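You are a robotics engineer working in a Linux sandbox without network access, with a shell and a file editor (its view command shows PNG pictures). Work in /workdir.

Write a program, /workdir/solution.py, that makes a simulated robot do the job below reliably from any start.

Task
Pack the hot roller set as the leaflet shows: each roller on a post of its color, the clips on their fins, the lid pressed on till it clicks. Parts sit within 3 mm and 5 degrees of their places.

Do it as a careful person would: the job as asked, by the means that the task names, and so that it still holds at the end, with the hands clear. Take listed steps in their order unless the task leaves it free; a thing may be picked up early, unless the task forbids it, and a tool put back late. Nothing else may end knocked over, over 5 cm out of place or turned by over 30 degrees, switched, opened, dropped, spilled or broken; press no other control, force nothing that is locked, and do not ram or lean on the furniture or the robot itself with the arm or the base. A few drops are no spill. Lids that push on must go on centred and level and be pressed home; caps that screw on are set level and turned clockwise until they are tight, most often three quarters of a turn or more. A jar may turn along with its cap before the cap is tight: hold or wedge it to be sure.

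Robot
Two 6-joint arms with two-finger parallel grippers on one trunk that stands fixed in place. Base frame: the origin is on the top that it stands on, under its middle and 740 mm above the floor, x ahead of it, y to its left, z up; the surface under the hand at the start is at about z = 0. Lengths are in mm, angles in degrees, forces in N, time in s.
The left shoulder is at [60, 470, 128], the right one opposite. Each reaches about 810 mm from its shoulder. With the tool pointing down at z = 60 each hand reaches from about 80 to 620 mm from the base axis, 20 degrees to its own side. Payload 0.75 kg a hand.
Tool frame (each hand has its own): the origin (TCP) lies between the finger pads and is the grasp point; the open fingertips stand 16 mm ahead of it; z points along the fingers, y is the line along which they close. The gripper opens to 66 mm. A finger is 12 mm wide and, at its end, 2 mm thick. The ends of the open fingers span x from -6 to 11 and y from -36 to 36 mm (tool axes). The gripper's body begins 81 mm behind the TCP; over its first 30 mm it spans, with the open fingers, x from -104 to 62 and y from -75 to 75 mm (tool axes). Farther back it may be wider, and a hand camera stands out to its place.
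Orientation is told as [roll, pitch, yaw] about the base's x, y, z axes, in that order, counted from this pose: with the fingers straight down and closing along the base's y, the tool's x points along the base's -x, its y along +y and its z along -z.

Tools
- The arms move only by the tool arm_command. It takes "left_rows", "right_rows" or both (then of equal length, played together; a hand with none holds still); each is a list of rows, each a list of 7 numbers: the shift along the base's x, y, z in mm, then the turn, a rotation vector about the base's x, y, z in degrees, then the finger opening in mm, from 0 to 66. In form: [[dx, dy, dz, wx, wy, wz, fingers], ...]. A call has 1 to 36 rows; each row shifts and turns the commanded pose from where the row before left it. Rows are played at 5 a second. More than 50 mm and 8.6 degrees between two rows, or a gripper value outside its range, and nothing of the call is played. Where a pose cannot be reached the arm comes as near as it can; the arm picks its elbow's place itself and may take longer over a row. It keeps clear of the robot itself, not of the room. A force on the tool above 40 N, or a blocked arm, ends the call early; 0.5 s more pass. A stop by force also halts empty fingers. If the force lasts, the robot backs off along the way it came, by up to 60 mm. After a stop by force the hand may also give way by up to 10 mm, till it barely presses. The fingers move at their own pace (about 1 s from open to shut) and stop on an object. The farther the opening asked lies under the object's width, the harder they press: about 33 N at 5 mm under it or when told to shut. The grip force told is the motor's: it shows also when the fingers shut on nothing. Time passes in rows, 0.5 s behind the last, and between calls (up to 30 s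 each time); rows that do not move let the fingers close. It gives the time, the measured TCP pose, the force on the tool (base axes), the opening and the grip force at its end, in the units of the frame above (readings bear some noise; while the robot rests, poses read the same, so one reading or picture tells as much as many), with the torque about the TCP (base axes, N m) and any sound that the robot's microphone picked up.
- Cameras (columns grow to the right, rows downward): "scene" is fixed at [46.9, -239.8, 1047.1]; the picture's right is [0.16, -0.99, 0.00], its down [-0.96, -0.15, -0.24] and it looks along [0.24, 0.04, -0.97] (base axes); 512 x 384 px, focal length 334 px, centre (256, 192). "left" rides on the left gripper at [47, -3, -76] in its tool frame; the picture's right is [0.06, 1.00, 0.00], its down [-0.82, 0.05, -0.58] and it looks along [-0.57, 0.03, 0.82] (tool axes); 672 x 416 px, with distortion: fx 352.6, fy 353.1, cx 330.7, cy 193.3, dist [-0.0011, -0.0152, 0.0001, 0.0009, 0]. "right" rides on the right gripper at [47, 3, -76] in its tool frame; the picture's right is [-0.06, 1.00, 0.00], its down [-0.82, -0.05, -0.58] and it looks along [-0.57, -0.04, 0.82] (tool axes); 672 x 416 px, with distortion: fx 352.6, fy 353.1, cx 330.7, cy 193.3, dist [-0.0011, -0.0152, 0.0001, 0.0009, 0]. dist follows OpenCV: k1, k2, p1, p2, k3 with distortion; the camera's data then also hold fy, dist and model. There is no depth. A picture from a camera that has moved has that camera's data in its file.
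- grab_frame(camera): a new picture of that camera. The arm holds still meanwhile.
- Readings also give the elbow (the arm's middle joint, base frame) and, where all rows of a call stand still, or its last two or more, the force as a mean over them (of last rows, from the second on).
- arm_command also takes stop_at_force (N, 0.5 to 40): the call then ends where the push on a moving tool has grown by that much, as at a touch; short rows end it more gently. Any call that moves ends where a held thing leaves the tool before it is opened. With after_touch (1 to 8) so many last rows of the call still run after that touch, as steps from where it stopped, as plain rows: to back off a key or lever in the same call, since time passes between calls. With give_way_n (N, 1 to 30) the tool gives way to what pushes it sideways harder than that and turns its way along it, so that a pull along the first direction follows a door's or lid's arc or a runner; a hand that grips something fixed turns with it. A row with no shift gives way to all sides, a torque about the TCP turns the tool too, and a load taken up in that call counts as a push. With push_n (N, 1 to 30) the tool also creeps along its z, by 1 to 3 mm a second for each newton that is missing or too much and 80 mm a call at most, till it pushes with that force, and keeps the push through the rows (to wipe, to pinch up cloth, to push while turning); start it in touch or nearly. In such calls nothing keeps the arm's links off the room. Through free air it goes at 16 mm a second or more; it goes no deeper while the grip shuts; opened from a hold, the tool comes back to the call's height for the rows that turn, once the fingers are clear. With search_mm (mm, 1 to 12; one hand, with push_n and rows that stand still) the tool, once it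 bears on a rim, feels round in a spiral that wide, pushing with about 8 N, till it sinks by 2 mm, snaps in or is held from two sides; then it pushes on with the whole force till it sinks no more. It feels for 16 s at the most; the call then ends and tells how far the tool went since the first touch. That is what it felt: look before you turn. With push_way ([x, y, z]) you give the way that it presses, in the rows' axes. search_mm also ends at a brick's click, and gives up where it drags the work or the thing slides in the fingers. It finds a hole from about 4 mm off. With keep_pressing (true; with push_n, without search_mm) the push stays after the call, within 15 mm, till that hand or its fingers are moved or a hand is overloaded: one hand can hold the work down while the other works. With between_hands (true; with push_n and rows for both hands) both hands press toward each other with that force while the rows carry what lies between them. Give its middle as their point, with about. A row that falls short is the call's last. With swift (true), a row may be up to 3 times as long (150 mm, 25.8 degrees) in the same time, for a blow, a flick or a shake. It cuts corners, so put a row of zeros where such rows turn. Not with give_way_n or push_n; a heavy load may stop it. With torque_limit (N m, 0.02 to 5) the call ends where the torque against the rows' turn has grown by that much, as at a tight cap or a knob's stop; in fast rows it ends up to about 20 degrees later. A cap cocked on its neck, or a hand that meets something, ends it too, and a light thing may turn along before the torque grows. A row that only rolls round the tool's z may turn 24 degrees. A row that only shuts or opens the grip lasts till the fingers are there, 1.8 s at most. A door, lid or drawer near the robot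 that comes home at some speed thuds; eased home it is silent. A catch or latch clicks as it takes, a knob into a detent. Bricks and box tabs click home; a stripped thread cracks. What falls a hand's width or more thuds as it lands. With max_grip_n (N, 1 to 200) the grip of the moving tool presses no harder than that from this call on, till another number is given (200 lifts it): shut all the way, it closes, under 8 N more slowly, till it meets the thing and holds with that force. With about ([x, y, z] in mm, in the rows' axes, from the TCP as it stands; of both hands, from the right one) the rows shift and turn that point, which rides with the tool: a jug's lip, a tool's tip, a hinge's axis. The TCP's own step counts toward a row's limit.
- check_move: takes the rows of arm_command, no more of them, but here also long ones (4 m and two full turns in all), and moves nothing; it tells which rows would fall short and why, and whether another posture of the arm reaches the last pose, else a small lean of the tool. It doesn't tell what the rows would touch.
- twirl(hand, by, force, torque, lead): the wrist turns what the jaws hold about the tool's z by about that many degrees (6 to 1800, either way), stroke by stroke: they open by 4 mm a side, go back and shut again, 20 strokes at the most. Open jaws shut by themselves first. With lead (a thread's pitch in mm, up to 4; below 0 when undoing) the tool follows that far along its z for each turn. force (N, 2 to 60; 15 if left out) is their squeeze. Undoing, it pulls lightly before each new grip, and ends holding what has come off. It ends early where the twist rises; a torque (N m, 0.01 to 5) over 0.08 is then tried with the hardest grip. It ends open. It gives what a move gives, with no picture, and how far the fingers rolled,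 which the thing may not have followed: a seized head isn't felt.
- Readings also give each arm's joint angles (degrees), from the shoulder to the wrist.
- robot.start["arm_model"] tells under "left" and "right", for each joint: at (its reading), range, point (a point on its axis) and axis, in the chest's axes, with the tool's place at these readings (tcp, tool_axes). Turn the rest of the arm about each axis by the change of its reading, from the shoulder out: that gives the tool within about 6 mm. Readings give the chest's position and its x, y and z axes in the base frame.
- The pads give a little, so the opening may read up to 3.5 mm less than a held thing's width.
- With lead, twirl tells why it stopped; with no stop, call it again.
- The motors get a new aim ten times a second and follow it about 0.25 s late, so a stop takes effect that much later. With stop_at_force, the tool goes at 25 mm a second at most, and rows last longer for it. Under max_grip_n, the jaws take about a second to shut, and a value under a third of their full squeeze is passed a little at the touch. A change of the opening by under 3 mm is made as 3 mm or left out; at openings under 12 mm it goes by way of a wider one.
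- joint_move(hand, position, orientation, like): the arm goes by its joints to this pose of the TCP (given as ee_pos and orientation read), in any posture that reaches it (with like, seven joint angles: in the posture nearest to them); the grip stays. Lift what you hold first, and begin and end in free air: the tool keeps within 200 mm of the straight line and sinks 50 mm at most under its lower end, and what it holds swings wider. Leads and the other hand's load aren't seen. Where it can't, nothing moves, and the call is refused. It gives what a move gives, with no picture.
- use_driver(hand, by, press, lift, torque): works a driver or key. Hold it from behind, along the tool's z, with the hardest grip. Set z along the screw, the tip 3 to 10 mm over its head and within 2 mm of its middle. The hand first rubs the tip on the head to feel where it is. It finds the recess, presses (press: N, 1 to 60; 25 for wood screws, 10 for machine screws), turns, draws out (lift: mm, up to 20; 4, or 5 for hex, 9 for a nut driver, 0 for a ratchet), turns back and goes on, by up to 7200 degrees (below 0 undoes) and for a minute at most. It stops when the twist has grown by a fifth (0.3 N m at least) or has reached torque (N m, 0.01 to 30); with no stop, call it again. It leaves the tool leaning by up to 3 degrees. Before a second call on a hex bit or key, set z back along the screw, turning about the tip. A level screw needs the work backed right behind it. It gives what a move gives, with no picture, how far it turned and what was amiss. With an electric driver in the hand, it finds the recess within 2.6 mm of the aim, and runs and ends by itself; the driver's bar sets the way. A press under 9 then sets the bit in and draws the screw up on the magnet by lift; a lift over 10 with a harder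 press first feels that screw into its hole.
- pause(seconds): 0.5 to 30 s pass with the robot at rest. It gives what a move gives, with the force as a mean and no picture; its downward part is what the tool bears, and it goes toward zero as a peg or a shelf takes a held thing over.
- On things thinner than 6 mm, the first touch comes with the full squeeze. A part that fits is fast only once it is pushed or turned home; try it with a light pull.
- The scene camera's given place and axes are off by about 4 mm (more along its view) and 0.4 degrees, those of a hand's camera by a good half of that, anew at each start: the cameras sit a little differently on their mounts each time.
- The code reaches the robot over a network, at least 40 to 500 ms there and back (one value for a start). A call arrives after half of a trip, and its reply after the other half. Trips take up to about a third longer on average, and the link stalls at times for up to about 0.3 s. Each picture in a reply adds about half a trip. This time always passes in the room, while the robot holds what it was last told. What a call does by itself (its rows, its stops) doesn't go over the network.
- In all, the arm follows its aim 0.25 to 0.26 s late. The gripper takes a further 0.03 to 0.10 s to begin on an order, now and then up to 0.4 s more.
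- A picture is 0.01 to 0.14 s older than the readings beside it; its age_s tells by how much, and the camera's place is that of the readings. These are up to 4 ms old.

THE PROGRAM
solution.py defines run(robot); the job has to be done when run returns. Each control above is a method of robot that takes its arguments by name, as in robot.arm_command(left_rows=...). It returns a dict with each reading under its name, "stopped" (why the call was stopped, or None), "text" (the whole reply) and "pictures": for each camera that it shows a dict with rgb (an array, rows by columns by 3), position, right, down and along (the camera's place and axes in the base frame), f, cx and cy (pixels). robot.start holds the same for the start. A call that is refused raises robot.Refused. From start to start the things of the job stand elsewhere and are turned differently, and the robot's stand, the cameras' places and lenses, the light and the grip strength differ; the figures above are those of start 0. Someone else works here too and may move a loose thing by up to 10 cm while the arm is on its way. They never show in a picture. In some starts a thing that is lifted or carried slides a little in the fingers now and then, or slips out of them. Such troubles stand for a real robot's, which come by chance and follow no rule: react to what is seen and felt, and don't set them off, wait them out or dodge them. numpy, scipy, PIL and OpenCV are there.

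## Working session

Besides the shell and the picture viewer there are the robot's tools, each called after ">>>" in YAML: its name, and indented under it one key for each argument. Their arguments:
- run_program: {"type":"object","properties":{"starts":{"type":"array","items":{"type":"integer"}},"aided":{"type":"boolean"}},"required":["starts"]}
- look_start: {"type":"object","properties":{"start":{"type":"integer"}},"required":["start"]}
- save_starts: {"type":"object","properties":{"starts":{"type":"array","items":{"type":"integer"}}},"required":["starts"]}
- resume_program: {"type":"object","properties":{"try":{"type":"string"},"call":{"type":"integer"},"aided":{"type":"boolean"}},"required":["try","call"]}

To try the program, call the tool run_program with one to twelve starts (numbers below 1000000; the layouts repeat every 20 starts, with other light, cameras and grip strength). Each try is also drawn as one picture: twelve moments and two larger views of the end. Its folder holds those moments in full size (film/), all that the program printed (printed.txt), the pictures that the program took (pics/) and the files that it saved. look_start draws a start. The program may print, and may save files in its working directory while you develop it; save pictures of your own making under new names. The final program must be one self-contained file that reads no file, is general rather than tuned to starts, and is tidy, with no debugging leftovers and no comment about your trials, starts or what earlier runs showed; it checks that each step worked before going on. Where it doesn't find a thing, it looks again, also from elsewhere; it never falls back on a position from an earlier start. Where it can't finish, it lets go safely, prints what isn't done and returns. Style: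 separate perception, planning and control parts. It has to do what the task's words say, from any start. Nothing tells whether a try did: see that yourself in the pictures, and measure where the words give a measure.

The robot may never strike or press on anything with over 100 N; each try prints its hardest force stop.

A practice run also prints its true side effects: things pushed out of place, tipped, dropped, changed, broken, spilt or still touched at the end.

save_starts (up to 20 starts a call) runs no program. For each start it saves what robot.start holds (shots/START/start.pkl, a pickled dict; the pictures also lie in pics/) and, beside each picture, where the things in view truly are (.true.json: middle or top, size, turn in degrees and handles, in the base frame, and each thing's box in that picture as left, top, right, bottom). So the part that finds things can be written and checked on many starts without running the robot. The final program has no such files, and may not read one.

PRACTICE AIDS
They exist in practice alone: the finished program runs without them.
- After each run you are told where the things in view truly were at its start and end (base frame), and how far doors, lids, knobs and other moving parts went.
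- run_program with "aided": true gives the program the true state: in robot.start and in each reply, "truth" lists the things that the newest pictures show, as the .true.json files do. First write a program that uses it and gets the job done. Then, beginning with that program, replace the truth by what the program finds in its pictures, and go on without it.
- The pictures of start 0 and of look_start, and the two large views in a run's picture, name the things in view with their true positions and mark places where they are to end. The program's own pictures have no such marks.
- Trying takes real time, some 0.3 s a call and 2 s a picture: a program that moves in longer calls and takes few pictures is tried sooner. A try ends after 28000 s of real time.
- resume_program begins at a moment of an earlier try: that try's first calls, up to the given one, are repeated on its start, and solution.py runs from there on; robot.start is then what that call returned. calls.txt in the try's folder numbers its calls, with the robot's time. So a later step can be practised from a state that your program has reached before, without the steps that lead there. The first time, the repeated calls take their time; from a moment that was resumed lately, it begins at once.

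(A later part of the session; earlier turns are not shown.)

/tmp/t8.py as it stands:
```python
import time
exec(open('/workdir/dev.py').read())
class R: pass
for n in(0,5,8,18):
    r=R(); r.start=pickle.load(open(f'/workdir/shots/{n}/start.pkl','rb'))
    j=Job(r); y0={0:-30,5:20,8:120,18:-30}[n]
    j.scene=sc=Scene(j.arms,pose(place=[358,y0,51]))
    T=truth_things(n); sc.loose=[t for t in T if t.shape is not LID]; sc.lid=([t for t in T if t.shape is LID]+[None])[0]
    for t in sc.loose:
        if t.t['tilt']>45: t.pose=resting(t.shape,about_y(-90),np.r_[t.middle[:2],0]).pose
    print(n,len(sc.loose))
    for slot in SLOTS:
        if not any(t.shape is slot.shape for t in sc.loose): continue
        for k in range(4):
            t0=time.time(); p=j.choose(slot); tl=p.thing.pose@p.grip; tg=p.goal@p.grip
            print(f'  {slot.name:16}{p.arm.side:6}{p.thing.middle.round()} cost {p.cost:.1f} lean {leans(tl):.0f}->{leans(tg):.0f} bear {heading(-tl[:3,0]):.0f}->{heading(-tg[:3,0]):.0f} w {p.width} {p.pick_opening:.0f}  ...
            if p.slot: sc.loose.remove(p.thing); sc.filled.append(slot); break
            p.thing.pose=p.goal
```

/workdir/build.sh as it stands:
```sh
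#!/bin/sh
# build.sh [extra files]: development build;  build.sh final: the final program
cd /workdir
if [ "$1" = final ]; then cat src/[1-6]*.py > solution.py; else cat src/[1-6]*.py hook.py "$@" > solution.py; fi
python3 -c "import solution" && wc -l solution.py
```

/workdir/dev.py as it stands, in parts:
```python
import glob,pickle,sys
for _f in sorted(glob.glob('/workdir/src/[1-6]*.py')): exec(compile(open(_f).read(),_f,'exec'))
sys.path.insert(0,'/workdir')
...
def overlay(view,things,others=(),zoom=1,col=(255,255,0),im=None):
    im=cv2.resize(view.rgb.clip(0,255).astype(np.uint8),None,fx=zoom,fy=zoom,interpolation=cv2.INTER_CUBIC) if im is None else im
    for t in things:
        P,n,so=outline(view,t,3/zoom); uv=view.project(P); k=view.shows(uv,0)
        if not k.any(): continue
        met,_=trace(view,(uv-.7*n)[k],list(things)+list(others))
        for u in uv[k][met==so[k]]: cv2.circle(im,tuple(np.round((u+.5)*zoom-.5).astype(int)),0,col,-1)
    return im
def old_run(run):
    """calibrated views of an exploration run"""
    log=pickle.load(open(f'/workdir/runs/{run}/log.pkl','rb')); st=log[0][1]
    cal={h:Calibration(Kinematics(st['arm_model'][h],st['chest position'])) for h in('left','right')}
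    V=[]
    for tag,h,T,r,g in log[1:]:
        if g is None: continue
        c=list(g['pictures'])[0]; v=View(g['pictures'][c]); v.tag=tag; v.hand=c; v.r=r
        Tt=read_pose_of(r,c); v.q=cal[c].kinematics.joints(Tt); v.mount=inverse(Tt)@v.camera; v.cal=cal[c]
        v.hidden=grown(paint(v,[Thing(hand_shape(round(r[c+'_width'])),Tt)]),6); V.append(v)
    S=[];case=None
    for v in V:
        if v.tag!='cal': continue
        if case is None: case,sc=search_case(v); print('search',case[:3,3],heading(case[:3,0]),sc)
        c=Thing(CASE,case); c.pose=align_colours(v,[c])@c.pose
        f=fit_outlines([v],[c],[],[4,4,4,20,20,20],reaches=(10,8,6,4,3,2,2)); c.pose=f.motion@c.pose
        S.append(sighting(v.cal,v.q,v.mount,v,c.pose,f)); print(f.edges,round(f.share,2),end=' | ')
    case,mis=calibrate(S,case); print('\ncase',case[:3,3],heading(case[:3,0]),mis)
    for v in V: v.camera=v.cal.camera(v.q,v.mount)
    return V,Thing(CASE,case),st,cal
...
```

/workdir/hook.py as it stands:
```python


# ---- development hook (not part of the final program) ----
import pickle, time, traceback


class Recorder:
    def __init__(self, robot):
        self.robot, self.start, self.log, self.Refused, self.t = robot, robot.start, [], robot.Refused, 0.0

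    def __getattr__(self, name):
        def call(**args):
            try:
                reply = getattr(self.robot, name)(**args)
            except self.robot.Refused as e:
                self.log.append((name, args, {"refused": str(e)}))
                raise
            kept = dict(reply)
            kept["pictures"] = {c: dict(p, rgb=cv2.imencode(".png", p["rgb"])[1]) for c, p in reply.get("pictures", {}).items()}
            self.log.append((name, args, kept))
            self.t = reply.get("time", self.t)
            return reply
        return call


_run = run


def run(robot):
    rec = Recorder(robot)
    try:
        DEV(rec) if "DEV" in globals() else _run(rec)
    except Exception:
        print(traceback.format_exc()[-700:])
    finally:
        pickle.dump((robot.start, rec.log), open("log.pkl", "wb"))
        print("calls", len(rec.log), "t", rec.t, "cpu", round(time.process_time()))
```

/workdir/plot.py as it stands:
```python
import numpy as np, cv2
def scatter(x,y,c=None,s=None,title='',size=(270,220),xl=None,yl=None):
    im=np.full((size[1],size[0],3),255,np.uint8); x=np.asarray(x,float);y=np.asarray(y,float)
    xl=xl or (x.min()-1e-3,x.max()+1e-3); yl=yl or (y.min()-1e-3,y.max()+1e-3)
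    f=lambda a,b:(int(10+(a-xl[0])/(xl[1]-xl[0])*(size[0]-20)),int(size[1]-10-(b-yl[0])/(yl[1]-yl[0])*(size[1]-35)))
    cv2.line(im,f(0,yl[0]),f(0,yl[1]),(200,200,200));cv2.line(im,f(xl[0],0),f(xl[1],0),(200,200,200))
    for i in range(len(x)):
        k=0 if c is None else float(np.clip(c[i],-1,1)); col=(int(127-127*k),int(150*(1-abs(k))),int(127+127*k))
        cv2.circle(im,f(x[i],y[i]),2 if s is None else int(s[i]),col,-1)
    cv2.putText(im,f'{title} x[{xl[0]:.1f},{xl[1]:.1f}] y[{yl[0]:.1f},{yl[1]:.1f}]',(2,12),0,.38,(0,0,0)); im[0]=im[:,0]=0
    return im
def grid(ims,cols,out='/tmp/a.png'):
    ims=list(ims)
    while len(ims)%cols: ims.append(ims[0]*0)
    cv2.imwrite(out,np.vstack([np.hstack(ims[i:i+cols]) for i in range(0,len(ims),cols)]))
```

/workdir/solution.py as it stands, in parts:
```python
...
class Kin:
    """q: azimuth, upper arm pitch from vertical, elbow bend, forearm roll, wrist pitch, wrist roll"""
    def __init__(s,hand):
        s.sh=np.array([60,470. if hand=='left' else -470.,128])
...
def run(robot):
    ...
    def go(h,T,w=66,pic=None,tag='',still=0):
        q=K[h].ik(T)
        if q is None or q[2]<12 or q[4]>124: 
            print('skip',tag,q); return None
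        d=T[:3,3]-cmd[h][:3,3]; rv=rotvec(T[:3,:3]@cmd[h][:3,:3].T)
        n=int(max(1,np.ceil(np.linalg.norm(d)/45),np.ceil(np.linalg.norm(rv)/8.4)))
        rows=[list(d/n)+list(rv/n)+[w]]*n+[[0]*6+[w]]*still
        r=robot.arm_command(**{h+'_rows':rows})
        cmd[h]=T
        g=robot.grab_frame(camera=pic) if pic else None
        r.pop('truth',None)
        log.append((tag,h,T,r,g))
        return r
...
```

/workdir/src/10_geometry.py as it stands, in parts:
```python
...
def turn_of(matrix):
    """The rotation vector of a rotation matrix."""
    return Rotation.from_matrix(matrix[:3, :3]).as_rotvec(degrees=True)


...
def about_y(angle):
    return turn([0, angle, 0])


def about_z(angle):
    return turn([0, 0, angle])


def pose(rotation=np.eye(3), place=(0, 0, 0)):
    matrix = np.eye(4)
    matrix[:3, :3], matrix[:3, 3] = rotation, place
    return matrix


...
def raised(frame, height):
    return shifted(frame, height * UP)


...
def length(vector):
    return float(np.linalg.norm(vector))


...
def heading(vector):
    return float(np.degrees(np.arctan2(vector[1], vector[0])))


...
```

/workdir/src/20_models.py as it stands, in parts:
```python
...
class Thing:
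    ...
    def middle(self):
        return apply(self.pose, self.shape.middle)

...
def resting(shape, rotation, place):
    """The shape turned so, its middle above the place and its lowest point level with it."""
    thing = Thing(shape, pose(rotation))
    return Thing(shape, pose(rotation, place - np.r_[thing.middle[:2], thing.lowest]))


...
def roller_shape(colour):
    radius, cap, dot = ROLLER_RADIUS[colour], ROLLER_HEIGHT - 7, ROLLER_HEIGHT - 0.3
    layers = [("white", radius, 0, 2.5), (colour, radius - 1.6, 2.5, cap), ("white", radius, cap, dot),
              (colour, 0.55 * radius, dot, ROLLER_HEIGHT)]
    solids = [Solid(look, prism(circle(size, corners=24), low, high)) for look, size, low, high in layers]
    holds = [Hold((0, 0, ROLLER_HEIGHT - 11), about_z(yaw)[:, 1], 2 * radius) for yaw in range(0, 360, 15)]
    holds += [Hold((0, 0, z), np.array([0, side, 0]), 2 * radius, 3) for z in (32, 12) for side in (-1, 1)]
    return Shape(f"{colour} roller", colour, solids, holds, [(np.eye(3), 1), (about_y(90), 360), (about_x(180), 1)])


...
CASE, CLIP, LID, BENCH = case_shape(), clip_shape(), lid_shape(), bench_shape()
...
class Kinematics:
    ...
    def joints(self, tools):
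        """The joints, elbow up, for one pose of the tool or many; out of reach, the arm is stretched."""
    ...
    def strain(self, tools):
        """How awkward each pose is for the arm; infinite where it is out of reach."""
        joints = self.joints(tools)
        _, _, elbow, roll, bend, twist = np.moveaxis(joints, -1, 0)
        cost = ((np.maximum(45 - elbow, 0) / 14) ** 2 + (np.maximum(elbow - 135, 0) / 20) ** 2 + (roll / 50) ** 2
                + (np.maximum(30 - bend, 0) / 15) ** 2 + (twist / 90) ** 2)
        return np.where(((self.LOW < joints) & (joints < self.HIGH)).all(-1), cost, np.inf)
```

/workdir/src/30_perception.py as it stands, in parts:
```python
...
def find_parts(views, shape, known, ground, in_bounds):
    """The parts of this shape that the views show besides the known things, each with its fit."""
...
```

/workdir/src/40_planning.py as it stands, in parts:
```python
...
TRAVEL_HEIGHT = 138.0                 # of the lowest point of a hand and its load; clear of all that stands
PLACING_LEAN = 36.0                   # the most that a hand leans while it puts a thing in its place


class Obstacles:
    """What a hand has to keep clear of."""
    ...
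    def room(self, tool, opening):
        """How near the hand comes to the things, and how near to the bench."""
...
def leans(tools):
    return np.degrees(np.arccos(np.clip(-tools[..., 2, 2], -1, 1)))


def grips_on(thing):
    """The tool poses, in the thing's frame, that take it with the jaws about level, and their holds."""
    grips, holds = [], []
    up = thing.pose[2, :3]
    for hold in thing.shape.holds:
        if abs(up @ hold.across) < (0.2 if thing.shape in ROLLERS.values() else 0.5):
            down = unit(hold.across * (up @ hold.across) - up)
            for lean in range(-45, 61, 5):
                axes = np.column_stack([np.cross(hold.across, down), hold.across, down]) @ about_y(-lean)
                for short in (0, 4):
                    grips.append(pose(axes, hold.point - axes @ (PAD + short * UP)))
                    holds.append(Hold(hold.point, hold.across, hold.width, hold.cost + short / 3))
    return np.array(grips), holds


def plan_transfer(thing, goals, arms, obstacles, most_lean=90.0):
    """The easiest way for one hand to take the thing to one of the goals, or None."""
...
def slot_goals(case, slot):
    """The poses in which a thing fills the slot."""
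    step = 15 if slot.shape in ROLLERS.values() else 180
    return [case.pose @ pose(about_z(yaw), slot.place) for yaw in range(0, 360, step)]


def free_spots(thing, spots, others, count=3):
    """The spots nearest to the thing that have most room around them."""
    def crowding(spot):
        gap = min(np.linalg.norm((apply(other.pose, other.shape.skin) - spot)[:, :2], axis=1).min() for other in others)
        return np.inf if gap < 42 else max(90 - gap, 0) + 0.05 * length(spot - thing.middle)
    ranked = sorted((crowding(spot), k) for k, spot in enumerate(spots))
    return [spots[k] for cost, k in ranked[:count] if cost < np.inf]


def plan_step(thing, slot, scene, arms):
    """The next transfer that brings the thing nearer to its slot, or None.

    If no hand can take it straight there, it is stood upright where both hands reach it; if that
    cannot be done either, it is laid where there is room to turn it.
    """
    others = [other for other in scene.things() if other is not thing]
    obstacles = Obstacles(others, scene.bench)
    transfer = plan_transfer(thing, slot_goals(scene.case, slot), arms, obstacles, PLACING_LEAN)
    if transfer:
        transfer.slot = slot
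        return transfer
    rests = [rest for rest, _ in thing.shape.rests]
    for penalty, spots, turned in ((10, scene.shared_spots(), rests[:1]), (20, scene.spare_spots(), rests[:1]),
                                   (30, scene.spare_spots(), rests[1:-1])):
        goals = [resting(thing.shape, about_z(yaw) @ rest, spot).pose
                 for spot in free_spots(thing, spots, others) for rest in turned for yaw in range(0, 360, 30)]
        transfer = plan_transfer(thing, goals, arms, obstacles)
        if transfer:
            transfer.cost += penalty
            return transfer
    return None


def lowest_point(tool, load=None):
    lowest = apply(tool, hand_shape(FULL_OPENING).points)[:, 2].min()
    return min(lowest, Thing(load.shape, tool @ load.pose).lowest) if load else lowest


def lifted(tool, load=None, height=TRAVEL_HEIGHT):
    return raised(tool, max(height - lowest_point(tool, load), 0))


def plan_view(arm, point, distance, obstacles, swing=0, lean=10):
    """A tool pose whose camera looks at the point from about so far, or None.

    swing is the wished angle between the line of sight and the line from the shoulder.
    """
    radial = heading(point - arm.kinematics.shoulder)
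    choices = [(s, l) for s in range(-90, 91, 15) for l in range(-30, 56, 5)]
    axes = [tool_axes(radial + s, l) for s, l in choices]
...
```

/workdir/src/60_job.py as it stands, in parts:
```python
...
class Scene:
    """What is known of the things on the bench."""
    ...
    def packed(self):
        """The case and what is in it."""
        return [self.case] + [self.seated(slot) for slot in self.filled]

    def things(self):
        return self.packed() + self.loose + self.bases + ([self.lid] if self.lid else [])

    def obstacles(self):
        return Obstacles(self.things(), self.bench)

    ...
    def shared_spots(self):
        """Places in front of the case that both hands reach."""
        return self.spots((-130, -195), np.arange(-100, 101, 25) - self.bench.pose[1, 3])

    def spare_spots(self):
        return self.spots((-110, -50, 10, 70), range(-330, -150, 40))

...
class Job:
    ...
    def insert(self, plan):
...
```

```bash
cd /workdir && cat > /tmp/t10.py <<'E'
exec(open('/tmp/t8.py').read().split('for n in(')[0])
r=R(); r.start=pickle.load(open(f'/workdir/shots/0/start.pkl','rb')); j=Job(r); sc=Scene(j.arms,pose(place=[358,-30,51]))
t=resting(ROLLERS['pink'],about_y(-90),np.array([166,-366,0.])); G,H=grips_on(t); ob=sc.obstacles()
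for g,h in zip(G,H):
    tl=t.pose@g; s=j.right.kinematics.strain(tl); s2=j.right.kinematics.strain(raised(tl,138))
    if h.across[1]>.99 and round(leans(tl))%15==0 and h.cost in(0+4/3,3+4/3): print(h.point,round(leans(tl)),tl[:3,2],j.right.kinematics.joints(tl).round(),j.right.kinematics.joints(raised(tl,138)).round(),np.array(ob.room(tl,22)))
E
python3 /tmp/t10.py
```

```text
(0, 0, 53.0) 45 [-0.71  0.   -0.71] [ 24.  20. 130.  17.  74.  12.] [ 24.  -2. 119.  17. 104.  22.] [11.54 -1.73]
(0, 0, 53.0) 30 [-0.5   0.   -0.87] [ 28.   7. 136.  15.  64.  18.] [ 28. -12. 122.  14.  97.  27.] [10.13  2.25]
(0, 0, 53.0) 15 [-0.26  0.   -0.97] [ 36.  -5. 143.  11.  55.  29.] [ 36. -23. 124.   9.  91.  35.] [8.65 2.59]
(0, 0, 53.0) 0 [ 0.  0. -1.] [ 50. -16. 149.   0.  48.  50.] [ 50. -32. 128.   0.  84.  50.] [6.  3.5]
(0, 0, 53.0) 15 [ 0.26  0.   -0.97] [ 72. -22. 154. -20.  46.  86.] [ 72. -38. 132. -14.  82.  73.] [-5.61  1.81]
(0, 0, 53.0) 30 [ 0.5   0.   -0.87] [ 99. -17. 156. -38.  53. 126.] [ 99. -39. 136. -30.  89. 101.] [-12.23   0.75]
(0, 0, 53.0) 45 [ 0.71  0.   -0.71] [120.  -1. 156. -45.  60. 156.] [120. -33. 140. -38.  98. 123.] [-14.99   0.39]
(0, 0, 53.0) 60 [ 0.87  0.   -0.5 ] [132.  20. 153. -45.  65. 174.] [132. -22. 143. -41. 104. 139.] [-14.91  -6.66]
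(0, 0, 32) 45 [-0.71  0.   -0.71] [ 22.  22. 126.  16.  75.  12.] [ 22.   2. 116.  16. 105.  20.] [19.89 -1.73]
(0, 0, 32) 30 [-0.5   0.   -0.87] [ 26.  10. 132.  14.  65.  17.] [ 26.  -9. 118.  13.  97.  25.] [19.67  2.25]
(0, 0, 32) 15 [-0.26  0.   -0.97] [ 33.  -2. 139.  10.  55.  26.] [ 33. -19. 122.   8.  90.  32.] [19.04  2.59]
(0, 0, 32) 0 [ 0.  0. -1.] [ 44. -13. 146.   0.  46.  44.] [ 44. -29. 126.   0.  83.  44.] [13.54  3.5 ]
(0, 0, 32) 15 [ 0.26  0.   -0.97] [ 62. -20. 152. -20.  42.  76.] [ 62. -36. 131. -14.  79.  64.] [-1.57  1.81]
(0, 0, 32) 30 [ 0.5   0.   -0.87] [ 88. -18. 157. -42.  48. 118.] [ 88. -39. 136. -30.  83.  91.] [-11.66   0.75]
(0, 0, 32) 45 [ 0.71  0.   -0.71] [111.  -3. 158. -52.  57. 153.] [111. -36. 141. -41.  93. 115.] [-14.94   0.39]
(0, 0, 32) 60 [ 0.87  0.   -0.5 ] [125.  19. 156. -53.  63. 175.] [125. -26. 145. -46. 101. 133.] [-14.88  -6.66]
(0, 0, 12) 45 [-0.71  0.   -0.71] [ 21.  25. 122.  15.  77.  12.] [ 21.   5. 112.  15. 105.  19.] [20.   -1.73]
(0, 0, 12) 30 [-0.5   0.   -0.87] [ 24.  13. 129.  13.  67.  16.] [ 24.  -5. 115.  12.  97.  23.] [20.    2.25]
(0, 0, 12) 15 [-0.26  0.   -0.97] [ 30.   2. 136.   9.  56.  24.] [ 30. -15. 119.   7.  89.  29.] [20.    2.59]
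(0, 0, 12) 0 [ 0.  0. -1.] [ 39.  -9. 144.   0.  45.  39.] [ 39. -25. 124.   0.  81.  39.] [20.   3.5]
(0, 0, 12) 15 [ 0.26  0.   -0.97] [ 54. -17. 151. -19.  39.  69.] [ 54. -34. 130. -13.  76.  57.] [13.05  1.81]
(0, 0, 12) 30 [ 0.5   0.   -0.87] [ 77. -17. 156. -45.  43. 112.] [ 77. -39. 135. -30.  78.  82.] [-4.93  0.75]
(0, 0, 12) 45 [ 0.71  0.   -0.71] [101.  -4. 159. -59.  54. 150.] [101. -37. 141. -44.  87. 107.] [-14.01   0.39]
(0, 0, 12) 60 [ 0.87  0.   -0.5 ] [117.  19. 158. -61.  62. 177.] [117. -29. 147. -51.  97. 128.] [-14.48  -6.66]
```

```bash
cd /workdir && sed -i 's/about_y(-90),np.r_/about_z(180)@t.shape.rests[1][0],np.r_/' /tmp/t8.py && python3 /tmp/t8.py | cut -c1-150 | awk 'NR>9'
```

```text
  pink roller 3   right [ 166. -366.   11.] cost 35.0 lean 5->5 bear -0->30 w 22.0 30 42 z 53 [ 396. -224.   20.] 0.8s
  pink roller 3   right [ 368. -240.   20.] cost 32.7 lean 0->0 bear 30->30 w 22.0 42 42 z 53 [ 456. -224.   20.] 0.7s
  pink roller 3   right [ 428. -240.   20.] cost 32.7 lean 0->0 bear 30->30 w 22.0 42 42 z 53 [ 456. -224.   20.] 0.7s
  pink roller 3   right [ 428. -240.   20.] cost 32.7 lean 0->0 bear 30->30 w 22.0 42 42 z 53 [ 456. -224.   20.] 0.7s
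  clip 1          right [ 215. -242.   28.] cost 1.6 lean 0->0 bear 65->-0 w 22 42 30 z 31  0.3s
  clip 2          right [ 137. -191.   19.] cost 2.0 lean 0->0 bear 115->-0 w 22 42 30 z 31  0.2s
  clip 3          right [ 285. -321.   29.] cost 2.0 lean 5->5 bear 113->-0 w 22 42 30 z 31  0.1s
5 12
  teal roller 1   right [ 464. -113.   41.] cost 4.9 lean 35->35 bear 63->60 w 34.0 46 44 z 53  0.2s
  teal roller 2   right [ 393. -164.   42.] cost 2.6 lean 30->30 bear 41->60 w 34.0 51 44 z 53  0.2s
  teal roller 3   right [ 373. -252.   42.] cost 1.7 lean 25->25 bear 29->60 w 34.0 48 44 z 53  0.1s
  purple roller 1 right [ 496. -252.   42.] cost 3.7 lean 35->35 bear 19->60 w 28.0 40 37 z 53  0.3s
  purple roller 2 right [ 424. -243.   42.] cost 2.3 lean 25->25 bear 29->60 w 28.0 48 37 z 53  0.3s
  purple roller 3 right [ 405. -331.   42.] cost 2.2 lean 15->15 bear -4->75 w 28.0 41 36 z 53  0.2s
  pink roller 1   right [ 470. -198.   42.] cost 3.5 lean 30->30 bear 33->60 w 22.0 42 29 z 53  0.4s
  pink roller 2   right [ 314. -206.   42.] cost 2.7 lean 20->20 bear 49->60 w 22.0 42 29 z 53  0.4s
  pink roller 3   right [ 361. -325.   42.] cost 2.1 lean 10->10 bear 29->45 w 22.0 42 29 z 53  0.2s
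  clip 1          right [ 290. -319.   29.] cost 1.9 lean 5->5 bear -17->-0 w 22 42 30 z 31  0.2s
  clip 2          right [ 231. -195.   29.] cost 3.0 lean 15->15 bear 127->-0 w 22 42 30 z 31  0.2s
  clip 3          right [ 112. -164.   19.] cost 2.0 lean 5->5 bear 156->-0 w 22 42 30 z 31  0.1s
8 11
  teal roller 1   left  [367. -67.  41.] cost 2.3 lean 30->30 bear -57->-45 w 34.0 54 44 z 53  0.3s
  teal roller 2   left  [493.   8.  41.] cost 4.8 lean 30->30 bear -46->60 w 34.0 54 44 z 53  0.3s
  teal roller 3   right [ 368. -213.   42.] cost 11.3 lean 35->35 bear -8->60 w 34.0 47 40 z 32  0.1s
  purple roller 1 left  [ 308. -119.   41.] cost 3.6 lean 35->35 bear -64->-45 w 28.0 44 36 z 53  0.5s
  purple roller 2 right [ 363. -123.   41.] cost 10.2 lean 10->10 bear 63->75 w 28.0 48 48 z 53 [163.  50.   0.] 0.4s
  purple roller 2 left  [163.  50.  32.] cost 1.5 lean 0->0 bear -75->-90 w 28.0 48 36 z 53  0.5s
  purple roller 3 right [ 463. -109.   41.] cost 6.5 lean 35->35 bear -15->60 w 28.0 35 37 z 53  0.1s
  pink roller 1   right [ 479. -167.   42.] cost 10.2 lean 10->10 bear 34->75 w 22.0 39 42 z 53 [163.  50.   0.] 0.5s
  pink roller 1   left  [163.  50.  32.] cost 1.7 lean 0->0 bear -75->-30 w 22.0 42 30 z 53  0.5s
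  pink roller 2   right [ 433. -206.   42.] cost 11.7 lean 35->35 bear 61->75 w 22.0 42 27 z 32  0.2s
  pink roller 3   right [ 487. -113.   42.] cost 4.0 lean 35->35 bear 47->75 w 22.0 42 29 z 53  0.1s
  clip 1          left  [236. -36.  28.] cost 1.9 lean 10->10 bear -45->-0 w 22 42 30 z 31  0.1s
  clip 2          left  [111. -36.  19.] cost 2.9 lean 15->15 bear -156->-0 w 22 42 30 z 31  0.1s
18 12
  teal roller 1   right [ 501. -324.   42.] cost 2.3 lean 30->30 bear 12->60 w 34.0 53 44 z 53  0.2s
  teal roller 2   right [ 379. -277.   41.] cost 1.6 lean 20->20 bear 28->60 w 34.0 53 44 z 53  0.2s
  teal roller 3   right [ 318. -308.   41.] cost 1.0 lean 15->15 bear 28->60 w 34.0 54 44 z 53  0.1s
  purple roller 1 right [ 472. -238.   41.] cost 2.2 lean 25->25 bear 32->60 w 28.0 43 37 z 53  0.3s
  purple roller 2 right [ 448. -190.   41.] cost 1.9 lean 20->20 bear 37->60 w 28.0 44 37 z 53  0.3s
  purple roller 3 right [ 368. -363.   42.] cost 1.6 lean 10->10 bear 21->90 w 28.0 48 36 z 53  0.2s
  pink roller 1   right [ 430. -292.   41.] cost 2.5 lean 20->20 bear 26->45 w 22.0 42 29 z 53  0.6s
  pink roller 2   right [ 331. -195.   41.] cost 2.0 lean 10->10 bear 45->45 w 22.0 42 29 z 53  0.4s
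  pink roller 3   right [ 491. -189.   41.] cost 2.0 lean 10->10 bear 34->45 w 22.0 42 29 z 53  0.2s
  clip 1          right [ 259. -212.   28.] cost 1.6 lean 0->0 bear 69->-0 w 22 42 30 z 31  0.2s
  clip 2          right [ 252. -347.   29.] cost 1.9 lean 0->0 bear 56->-0 w 22 42 30 z 31  0.1s
  clip 3          right [ 159. -180.   11.] cost 19.3 lean 40->50 bear 90->-30 w 38 58 58 z 28 [163. -50.   0.] 0.1s
  clip 3          right [163. -50.  19.] cost 1.6 lean 0->0 bear 60->-0 w 22 42 30 z 31  0.1s
```

```bash
cd /workdir && python3 - <<'E'
s=open('/workdir/src/40_planning.py').read()
s=s.replace('for short in (0, 4):','for short in (0, 4, 7):')
a=s.index('def plan_step'); b=s.index('def lowest_point')
s=s[:a]+'''def plan_step(thing, slot, scene, arms):
    """The next transfer that brings the thing nearer to its slot, or None.

    If no hand can well take it straight there, it is stood upright where both hands reach it; if
    that cannot be done either, it is first laid where and how it can be stood up.
    """
    others = [other for other in scene.things() if other is not thing]
    obstacles = Obstacles(others, scene.bench)
    upright, *lying = [rest for rest, _ in thing.shape.rests[:-1]] or [np.eye(3)]

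    def goals_at(spots, rests):
        return [resting(thing.shape, about_z(yaw) @ rest, spot).pose
                for spot in spots for rest in rests for yaw in range(0, 360, 30)]

    def detour(start, goals, penalty):
        transfer = plan_transfer(start, goals, arms, obstacles)
        if transfer:
            transfer.cost += penalty
        return transfer

    direct = plan_transfer(thing, slot_goals(scene.case, slot), arms, obstacles, PLACING_LEAN)
    if direct:
        direct.slot = slot
    shared = scene.shared_spots()
    waiting = thing.tilt < 30 and min(length((spot - thing.middle)[:2]) for spot in shared) < 25
    if (direct and direct.cost < DETOUR_COST) or waiting or thing.shape is LID:
        return direct
    shared, spare = free_spots(thing, shared, others, 3), free_spots(thing, scene.spare_spots(), others, 5)
    if thing.tilt < 30:
        return cheapest(direct, detour(thing, goals_at(shared, [upright]), DETOUR_COST))
    standing = goals_at(shared + spare, [upright])
    stand_up = detour(thing, standing, DETOUR_COST)
    if stand_up:
        return stand_up
    handy = [goal for goal in goals_at(spare[:1], lying) if detour(Thing(thing.shape, goal), standing, 0)]
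    return detour(thing, handy, 3 * DETOUR_COST)


def cheapest(*transfers):
    return min(filter(None, transfers), key=lambda transfer: transfer.cost, default=None)


'''+s[b:]
s=s.replace('def free_spots(thing, spots, others, count=3):','def free_spots(thing, spots, others, count):')
s=s.replace('''puts a thing in its place
''','''puts a thing in its place
DETOUR_COST = 7.0                     # of setting a thing down on its way, in the units of an arm's strain
''')
open('/workdir/src/40_planning.py','w').write(s)
s=open('/workdir/src/20_models.py').read()
s=s.replace('(roll / 50) ** 2','(roll / 35) ** 2').replace('(twist / 90) ** 2','(twist / 80) ** 2').replace('2 * radius, 3) for z','2 * radius, 6) for z')
open('/workdir/src/20_models.py','w').write(s)
E
python3 /tmp/t8.py | cut -c1-150 | grep -v 'teal.* right.*53  0\|purp.* right.*53  0' | awk 'NR>2'
cat > /tmp/dev1.py <<'E'

def DEV(robot):
    global SLOTS
    SLOTS = [SLOTS[0], SLOTS[6], SLOTS[9]]
    _run(robot)
E
./build.sh /tmp/dev1.py
```

```text
  pink roller 2   right [ 354. -372.   42.] cost 2.0 lean 10->10 bear 11->45 w 22.0 42 29 z 53  3.3s
  pink roller 3   right [ 166. -366.   11.] cost 24.6 lean 10->10 bear -0->30 w 22.0 31 42 z 52 [ 396. -224.   20.] 2.7s
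  pink roller 3   right [ 368. -240.   20.] cost 18.7 lean 25->65 bear 30->-60 w 22.0 36 42 z 56 [ 428. -360.    9.] 0.2s
  pink roller 3   right [ 428. -360.   41.] cost 1.9 lean 5->5 bear 15->75 w 22.0 42 29 z 53  0.2s
  clip 1          right [ 215. -242.   28.] cost 1.6 lean 0->0 bear 65->-0 w 22 42 30 z 31  0.3s
  clip 2          right [ 137. -191.   19.] cost 2.1 lean 0->0 bear 115->-0 w 22 42 30 z 31  0.2s
  clip 3          right [ 285. -321.   29.] cost 2.2 lean 5->5 bear 113->-0 w 22 42 30 z 31  0.1s
5 12
  pink roller 1   right [ 470. -198.   42.] cost 3.5 lean 30->30 bear 33->60 w 22.0 42 29 z 53  0.5s
  pink roller 2   right [ 314. -206.   42.] cost 2.7 lean 20->20 bear 49->60 w 22.0 42 29 z 53  0.4s
  pink roller 3   right [ 361. -325.   42.] cost 2.1 lean 10->10 bear 29->45 w 22.0 42 29 z 53  0.2s
  clip 1          right [ 290. -319.   29.] cost 2.1 lean 5->5 bear -17->-0 w 22 42 30 z 31  0.3s
  clip 2          right [ 231. -195.   29.] cost 3.4 lean 10->10 bear 127->-0 w 22 42 30 z 31  0.2s
  clip 3          right [ 112. -164.   19.] cost 2.2 lean 5->5 bear 156->-0 w 22 42 30 z 31  0.1s
8 11
  teal roller 1   left  [367. -67.  41.] cost 2.4 lean 30->30 bear -57->-45 w 34.0 54 44 z 53  0.5s
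  teal roller 2   left  [493.   8.  41.] cost 5.5 lean 30->30 bear -46->60 w 34.0 54 44 z 53  0.4s
  teal roller 3   right [ 368. -213.   42.] cost 7.2 lean 10->10 bear 37->75 w 34.0 54 54 z 53 [163.  50.   0.] 0.3s
  teal roller 3   left  [163.  50.  32.] cost 1.0 lean 0->0 bear -75->-75 w 34.0 54 44 z 53  0.2s
  purple roller 1 left  [ 308. -119.   41.] cost 3.6 lean 35->35 bear -64->-45 w 28.0 44 36 z 53  0.7s
  purple roller 2 right [ 363. -123.   41.] cost 7.2 lean 10->10 bear 63->75 w 28.0 48 48 z 53 [163.  50.   0.] 0.6s
  purple roller 2 left  [163.  50.  32.] cost 1.5 lean 0->0 bear -75->-90 w 28.0 48 36 z 53  0.6s
  pink roller 1   right [ 479. -167.   42.] cost 7.2 lean 10->10 bear 34->75 w 22.0 39 42 z 53 [163.  50.   0.] 0.7s
  pink roller 1   left  [163.  50.  32.] cost 1.7 lean 0->0 bear -75->-30 w 22.0 42 30 z 53  0.7s
  pink roller 2   right [ 433. -206.   42.] cost 7.2 lean 10->10 bear 46->75 w 22.0 42 42 z 53 [163.  50.   0.] 0.5s
  pink roller 2   left  [163.  50.  32.] cost 2.0 lean 5->5 bear -75->-75 w 22.0 42 29 z 53  0.5s
  pink roller 3   right [ 487. -113.   42.] cost 4.1 lean 35->35 bear 47->60 w 22.0 42 29 z 53  0.1s
  clip 1          left  [236. -36.  28.] cost 2.1 lean 5->5 bear -45->-0 w 22 42 30 z 31  0.1s
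  clip 2          left  [111. -36.  19.] cost 3.3 lean 15->15 bear -156->-0 w 22 42 30 z 31  0.1s
18 12
  pink roller 1   right [ 430. -292.   41.] cost 2.6 lean 20->20 bear 26->45 w 22.0 42 29 z 53  0.6s
  pink roller 2   right [ 331. -195.   41.] cost 2.0 lean 10->10 bear 45->45 w 22.0 42 29 z 53  0.5s
  pink roller 3   right [ 491. -189.   41.] cost 2.0 lean 10->10 bear 34->45 w 22.0 42 29 z 53  0.2s
  clip 1          right [ 259. -212.   28.] cost 1.7 lean 0->0 bear 69->-0 w 22 42 30 z 31  0.3s
  clip 2          right [ 252. -347.   29.] cost 2.0 lean 0->0 bear 56->-0 w 22 42 30 z 31  0.2s
  clip 3          right [ 159. -180.   11.] cost 17.3 lean 40->50 bear 90->-30 w 38 58 58 z 29 [163. -50.   0.] 0.1s
  clip 3          right [163. -50.  19.] cost 1.7 lean 0->0 bear 60->-0 w 22 42 30 z 31  0.1s
1414 solution.py
```

>>> run_program:
  starts: [1,2,5]

```text
start 1: the program ran to its end; ended at 194 s after 182 calls; force stops 0; side effects: none; picture: runs/007_start1/film.png
truly, at the start (base frame, mm): large hot roller middle [460.0, -163.0, 41.0], turned -84.0 degrees; large hot roller middle [372.0, -293.0, 41.0], turned 81.0 degrees; large hot roller middle [315.0, -281.0, 41.0], turned -102.0 degrees; medium hot roller middle [425.0, -324.0, 42.0], turned -142.0 degrees; medium hot roller middle [287.0, -331.0, 42.0], turned 176.0 degrees; medium hot roller middle [492.0, -230.0, 41.0], turned -109.0 degrees; small hot roller middle [411.0, -374.0, 42.0], turned 155.0 degrees; small hot roller middle [218.0, -324.0, 42.0], turned 91.0 degrees; small hot roller middle [383.0, -183.0, 41.0], turned -58.0 degrees; roller clip middle [226.0, 83.0, 28.0], turned -7.0 degrees; roller clip middle [200.0, -184.0, 28.0], turned 113.0 degrees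; roller clip middle [495.0, -300.0, 28.0], turned -155.0 degrees; roller case lid middle [375.0, 229.0, 59.0], turned 18.0 degrees; hot roller case middle [358.0, -30.0, 52.0], turned -90.0 degrees; roller board middle [358.0, -30.0, 5.0], turned -90.0 degrees; hot roller leaflet middle [643.0, -20.0, 133.0], turned -91.0 degrees
truly, at the end (base frame, mm): large hot roller middle [460.0, -163.0, 41.0], turned -84.0 degrees; large hot roller middle [372.0, -293.0, 41.0], turned 81.0 degrees; large hot roller middle [315.0, -281.0, 41.0], turned -102.0 degrees; medium hot roller middle [425.0, -324.0, 42.0], turned -142.0 degrees; medium hot roller middle [287.0, -331.0, 42.0], turned 176.0 degrees; medium hot roller middle [492.0, -230.0, 41.0], turned -109.0 degrees; small hot roller middle [411.0, -374.0, 42.0], turned 155.0 degrees; small hot roller middle [218.0, -324.0, 42.0], turned 91.0 degrees; small hot roller middle [383.0, -183.0, 41.0], turned -58.0 degrees; roller clip middle [226.0, 83.0, 28.0], turned -7.0 degrees; roller clip middle [200.0, -184.0, 28.0], turned 113.0 degrees; roller clip middle [495.0, -300.0, 28.0], turned -155.0 degrees; roller case lid middle [375.0, 229.0, 59.0], turned 18.0 degrees; lavender guest soap middle [417.0, 430.0, 19.0], turned -86.0 degrees; bamboo drain grid middle [450.0, 528.0, 19.0], turned -2.0 degrees; lavender guest soap middle [483.0, 430.0, 19.0], turned -93.0 degrees
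teal roller 1: no teal roller is within reach
teal roller 1: no teal roller is within reach
teal roller 1: no teal roller is within reach
teal roller 1: no teal roller is within reach
teal roller 1: no teal roller is within reach
pink roller 1: no pink roller is within reach
pink roller 1: no pink roller is within reach
pink roller 1: no pink roller is within reach
pink roller 1: no pink roller is within reach
pink roller 1: no pink roller is within reach
clip 1: no clip is within reach
clip 1: no clip is within reach
clip 1: no clip is within reach
clip 1: no clip is within reach
clip 1: no clip is within reach
calls 182 t 194.1 cpu 9

start 2: the program ran to its end; ended at 291 s after 163 calls; force stops 0; side effects: none; picture: runs/007_start2/film.png
truly, at the start (base frame, mm): large hot roller middle [374.0, -213.0, 41.0], turned 2.0 degrees; large hot roller middle [422.0, -157.0, 41.0], turned -12.0 degrees; large hot roller middle [318.0, -259.0, 42.0], turned 155.0 degrees; medium hot roller middle [449.0, -272.0, 42.0], turned -166.0 degrees; medium hot roller middle [408.0, -100.0, 41.0], turned -20.0 degrees; medium hot roller middle [476.0, -159.0, 41.0], turned -42.0 degrees; small hot roller middle [374.0, -273.0, 42.0], turned 57.0 degrees; small hot roller middle [502.0, -240.0, 41.0], turned -18.0 degrees; small hot roller middle [313.0, -208.0, 41.0], turned 20.0 degrees; roller clip middle [295.0, -105.0, 28.0], turned -126.0 degrees; roller clip middle [135.0, -123.0, 19.0], turned 174.0 degrees; roller case lid middle [338.0, 348.0, 59.0], turned -94.0 degrees; hot roller case middle [358.0, 70.0, 52.0], turned -90.0 degrees; roller board middle [358.0, 70.0, 5.0], turned -90.0 degrees; blue guest towel middle [348.0, -452.0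, 22.0], its own corners [[424.0, -550.0, 3.0], [329.0, -487.0, 3.0], [217.0, -489.0, 34.0], [401.0, -304.0, 13.0]], 30% lying open; hot roller leaflet middle [641.0, 22.0, 133.0], turned -90.0 degrees
truly, at the end (base frame, mm): large hot roller middle [299.0, 224.0, 25.0], turned 95.0 degrees; large hot roller middle [321.0, 194.0, 35.0], turned 92.0 degrees; large hot roller middle [161.0, -96.0, 32.0], turned -141.0 degrees; medium hot roller middle [449.0, -272.0, 42.0], turned -166.0 degrees; medium hot roller middle [408.0, -100.0, 41.0], turned -20.0 degrees; medium hot roller middle [476.0, -159.0, 41.0], turned -42.0 degrees; small hot roller middle [374.0, -273.0, 42.0], turned 57.0 degrees; small hot roller middle [308.0, 140.0, 83.0], turned 38.0 degrees; small hot roller middle [313.0, -208.0, 41.0], turned 20.0 degrees; roller clip middle [295.0, -105.0, 28.0], turned -126.0 degrees; roller clip middle [134.0, -123.0, 19.0], turned 174.0 degrees; roller clip middle [359.0, 1.0, 70.0], turned -90.0 degrees; roller case lid middle [338.0, 349.0, 59.0], turned -94.0 degrees; hot roller case middle [358.0, 70.0, 52.0], turned -90.0 degrees; roller board middle [358.0, 70.0, 5.0], turned -90.0 degrees; lavender guest soap middle [417.0, 530.0, 19.0], turned -86.0 degrees
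teal roller 1: the teal roller is no longer in the hand
teal roller 1: the teal roller is no longer in the hand
calls 163 t 290.4 cpu 25

start 5: the program ran to its end; ended at 158 s after 107 calls; force stops 0; side effects: none; picture: runs/007_start5/film.png
truly, at the start (base frame, mm): large hot roller middle [464.0, -113.0, 41.0], turned -42.0 degrees; large hot roller middle [373.0, -252.0, 42.0], turned -91.0 degrees; large hot roller middle [393.0, -164.0, 42.0], turned -94.0 degrees; medium hot roller middle [496.0, -252.0, 42.0], turned 64.0 degrees; medium hot roller middle [424.0, -243.0, 42.0], turned 179.0 degrees; medium hot roller middle [405.0, -331.0, 42.0], turned 86.0 degrees; small hot roller middle [361.0, -325.0, 42.0], turned 44.0 degrees; small hot roller middle [470.0, -198.0, 42.0], turned 168.0 degrees; small hot roller middle [314.0, -206.0, 42.0], turned 139.0 degrees; roller clip middle [112.0, -164.0, 19.0], turned 66.0 degrees; roller clip middle [231.0, -195.0, 29.0], turned 37.0 degrees; roller clip middle [290.0, -319.0, 29.0], turned -107.0 degrees; roller case lid middle [352.0, 303.0, 59.0], turned -128.0 degrees; hot roller case middle [358.0, 20.0, 53.0], turned -90.0 degrees; roller board middle [358.0, 20.0, 5.0], turned -90.0 degrees; blue guest towel middle [348.0, -502.0, 22.0], its own corners [[424.0, -600.0, 3.0], [329.0, -537.0, 3.0], [217.0, -539.0, 35.0], [402.0, -355.0, 13.0]], 30% lying open
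truly, at the end (base frame, mm): large hot roller middle [402.0, 90.0, 83.0], turned -49.0 degrees; large hot roller middle [373.0, -252.0, 41.0], turned -91.0 degrees; large hot roller middle [393.0, -164.0, 41.0], turned -94.0 degrees; medium hot roller middle [496.0, -252.0, 41.0], turned 64.0 degrees; medium hot roller middle [424.0, -243.0, 41.0], turned 179.0 degrees; medium hot roller middle [405.0, -331.0, 42.0], turned 86.0 degrees; small hot roller middle [361.0, -325.0, 42.0], turned 44.0 degrees; small hot roller middle [223.0, 107.0, 19.0], turned -180.0 degrees; small hot roller middle [314.0, -206.0, 41.0], turned 139.0 degrees; roller clip middle [112.0, -164.0, 19.0], turned 66.0 degrees; roller clip middle [231.0, -195.0, 28.0], turned 37.0 degrees; roller clip middle [358.0, -49.0, 74.0], turned -90.0 degrees; roller case lid middle [352.0, 303.0, 59.0], turned -128.0 degrees; hot roller case middle [358.0, 20.0, 52.0], turned -90.0 degrees; roller board middle [358.0, 20.0, 5.0], turned -90.0 degrees; lavender guest soap middle [417.0, 480.0, 19.0], turned -86.0 degrees
calls 107 t 157.5 cpu 14
```

```bash
cd /workdir && cat > replay.py <<'E'
"""exec after setting RUN (and optionally CURRENT=True): replays a try; fills LOOKS_, CALLS, FITS"""
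import pickle,sys,glob,copy,io,contextlib
sys.path.insert(0,'/workdir')
exec(open('/workdir/dev.py').read())
_src=open(f'/workdir/runs/{RUN}/solution.py').read()
if globals().get('CURRENT'): _src=''.join(open(f).read() for f in sorted(glob.glob('/workdir/src/[1-6]*.py')))+_src[_src.index('\n\n# ---- development hook'):]
exec(compile(_src,'sol','exec'))
class End(BaseException): pass
class Fake:
    class Refused(Exception): pass
    def __init__(s): s.start,s.log=pickle.load(open(f'/workdir/runs/{RUN}/log.pkl','rb')); s.k=0; s.t=0
    def __getattr__(s,name):
        def call(**a):
            if s.k>=min(len(s.log),globals().get('UPTO',9999)): raise End()
            n,args,r=s.log[s.k]; s.k+=1
            if n!=name or (n=='grab_frame' and a!=args): print('DIVERGED at',s.k,name,n); raise End()
            if 'refused' in r: raise s.Refused(r['refused'])
            r=dict(r); r['pictures']={c:dict(p,rgb=cv2.imdecode(p['rgb'],1)) for c,p in r['pictures'].items()}; s.t=r.get('time',s.t); s.last=r; s.args=args
            return r
        return call
robot=Fake(); VIEWS={}; CALLS={}; FITS=[]; JOB=[]; STACK=[]
def wrap_(owner,name,after=None,before=None):
    f=owner[name] if isinstance(owner,dict) else getattr(owner,name)
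    def g(*a,**k):
        if before: before(*a,**k)
        STACK.append(name)
        try: r=f(*a,**k)
        finally: STACK.pop()
        if after: after(r,*a,**k)
        return r
    owner.__setitem__(name,g) if isinstance(owner,dict) else setattr(owner,name,g)
def _look(v,arm): v.k=robot.k; v.arm=arm; v.tool=arm.tool; v.where='/'.join(STACK); VIEWS[robot.k]=v
wrap_(Arm,'look',_look)
def _send(r,arm,cmds,**o): CALLS[robot.k]=dict(arm=arm,cmd=cmds[-1],read=arm.read.copy(),tool=arm.tool,reply=r,where='/'.join(STACK),n=len(cmds),load=arm.carried if arm.load else None,o=o)
wrap_(Arm,'send',_send)
def _fit(f,views,things,others,*a,**k): FITS.append(dict(k=robot.k,fit=f,views=views,before=[Thing(t.shape,t.pose.copy()) for t in things],after=[Thing(t.shape,f.motion@t.pose) for t in things],others=[Thing(t.shape,t.pose.copy()) for t in others],where='/'.join(STACK)))
wrap_(globals(),'fit_outlines',_fit)
wrap_(Job,'__init__',lambda r,j,*a:JOB.append(j))
for _c in(Job,Arm):
    for _n,_f in list(vars(_c).items()):
        if callable(_f) and _n not in('__init__','look','send','do','note','follow','use','fill'): wrap_(_c,_n)
def play(quiet=False):
    try:
        with contextlib.redirect_stdout(io.StringIO() if quiet else sys.stdout): DEV(robot) if 'DEV' in globals() else _run(robot)
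    except End: pass
def show_fit(F,zoom=1):
    v=F['views'][-1]; im=overlay(v,F['before'],F['others'],zoom,(255,0,0)); im=overlay(v,F['after'],F['others'],zoom,(255,255,0),im)
    im=np.ascontiguousarray(im[::-1,::-1,::-1]); cv2.putText(im,f"{F['k']} {F['where'].split('/')[-1]} {F['fit'].edges} {F['fit'].share:.2f}",(5,18),0,.6,(0,255,0),2); return im
def show_view(k,things=(),scale=1):
    im=np.ascontiguousarray(overlay(VIEWS[k],list(things))[::-1,::-1,::-1]); im=cv2.resize(im,None,fx=scale,fy=scale,interpolation=cv2.INTER_AREA); cv2.putText(im,f"{k} {VIEWS[k].where}",(5,18),0,.55,(0,255,0),2); return im
def list_fits(a=0,b=9999):
    for F in FITS:
        if a<=F['k']<=b: print(F['k'],F['where'],F['before'][0].shape.name,F['fit'].edges,round(F['fit'].share,2),'rot',turn_of(F['fit'].motion).round(1),'d',(F['after'][0].middle-F['before'][0].middle).round(1),'at',F['after'][0].middle.round(1))
def list_calls(a=0,b=9999):
    for k,c in CALLS.items():
        if a<=k<=b:
            arm=c['arm']; r=c['reply']; s=arm.side; q=arm.kinematics.joints(c['read']); Rq=about_z(q[0])
            print(k,f"{r['time']:.0f}",s[0],c['where'].split('/',1)[-1][-22:],c['n'],'tcp',c['tool'][:3,3].round(1),'lag',(Rq.T@(c['read']-c['cmd'])[:3,3]).round(1),'dq',(q-arm.kinematics.joints(c['cmd'])).round(1),'F',np.round(r[s+'_ft_force']).astype(int),'w',r[s+'_width'],('foot '+str(c['load'].pose[:3,3].round(1))) if c['load'] else '',r['stopped'] or '')
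E
cat > /tmp/r.py <<'E'
RUN='007_start1'; UPTO=60
exec(open('/workdir/replay.py').read()); play(); list_fits(0,30); j=JOB[0]
print([(t.shape.name,t.middle.round()) for t in j.scene.loose], j.scene.case.pose[:3,3],heading(j.scene.case.pose[:3,0]))
ks=list(VIEWS); grid([show_view(k,[j.scene.case],.55) for k in ks[:1]+ks[1:11:3]+ks[11:14]],4)
E
python3 /tmp/r.py
```

```text
teal roller 1: no teal roller is within reach
teal roller 1: no teal roller is within reach
teal roller 1: no teal roller is within reach
5 calibrate case 756 0.96 rot [-1.7  1.1 -1.2] d [-0.7 -0.1 -0. ] at [358.3 -24.6  49.7]
7 calibrate case 808 0.9 rot [-0.7  0.7 -0.9] d [-0.3  0.2 -0.5] at [358.6 -28.2  51.5]
9 calibrate case 855 0.94 rot [ 0.2  1.7 -1. ] d [-0.7 -2.3 -2.8] at [359.6 -34.2  53.9]
11 calibrate case 701 0.94 rot [-1.3  2.7 -1.1] d [ 0.2 -0.9 -0.7] at [362.4 -29.   52.3]
13 calibrate case 816 0.94 rot [ 0.2  0.4 -0.6] d [ 0.2 -0.3 -2.3] at [357.9 -31.7  52.2]
16 calibrate case 819 0.93 rot [-2.   0.3 -0.1] d [ 4.5  1.5 -7.7] at [378.1 -39.3  51.9]
18 calibrate case 761 0.87 rot [-1.1 -0.5 -0.3] d [ 0.7  1.3 -4.5] at [366.2 -39.5  45.1]
20 calibrate case 630 0.97 rot [-0.2 -2.8 -0.9] d [-0.2  3.4 -5. ] at [352.2 -36.5  35.5]
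22 calibrate case 641 0.87 rot [-2.1 -3.6  0.1] d [ 2.3  3.4 -2.6] at [359.9 -30.6  40. ]
24 calibrate case 715 0.92 rot [-0.6 -1.2 -0.6] d [-0.4  0.9 -4.3] at [362.1 -40.1  42.3]
[] [364.59 -23.18  50.76] 0.33342911989543206
```

View /tmp/a.png

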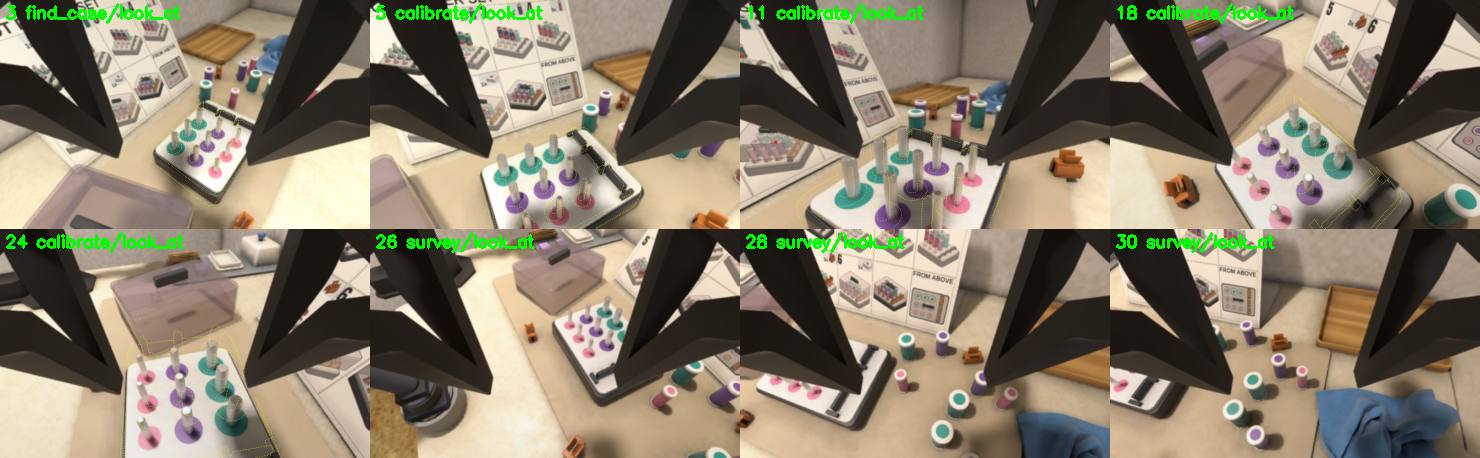

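```bash
cd /workdir && cat > /tmp/r.py <<'E'
RUN='007_start1'; UPTO=33
exec(open('/workdir/replay.py').read()); play(); j=JOB[0]; sc=j.scene
v=VIEWS[28]; print(j.right.balance,j.left.balance,v.rgb.dtype,{k:int(m.sum()) for k,m in v.colours.items()},j.right.calibration.values)
print(find_parts([v],ROLLERS['teal'],sc.packed(),sc.ground,sc.in_bounds))
im=v.rgb.clip(0,255).astype(np.uint8)[...,::-1].copy(); m=im*0
for c in HUES: m[v.colours[c]]=PALETTE[c][::-1]
m[v.hidden]+=40
grid([im,m],2)
E
python3 /tmp/r.py
```

```text
[0.99 0.99 1.02] [1.   0.99 1.01] float32 {'teal': 2253, 'purple': 1032, 'pink': 2338, 'orange': 7063} [-0.53  0.14 -0.22  3.06 -2.32  2.27 -0.21 -0.06 -0.13 -0.01  0.09 -2.63 -1.07 -5.  ]
[]
```

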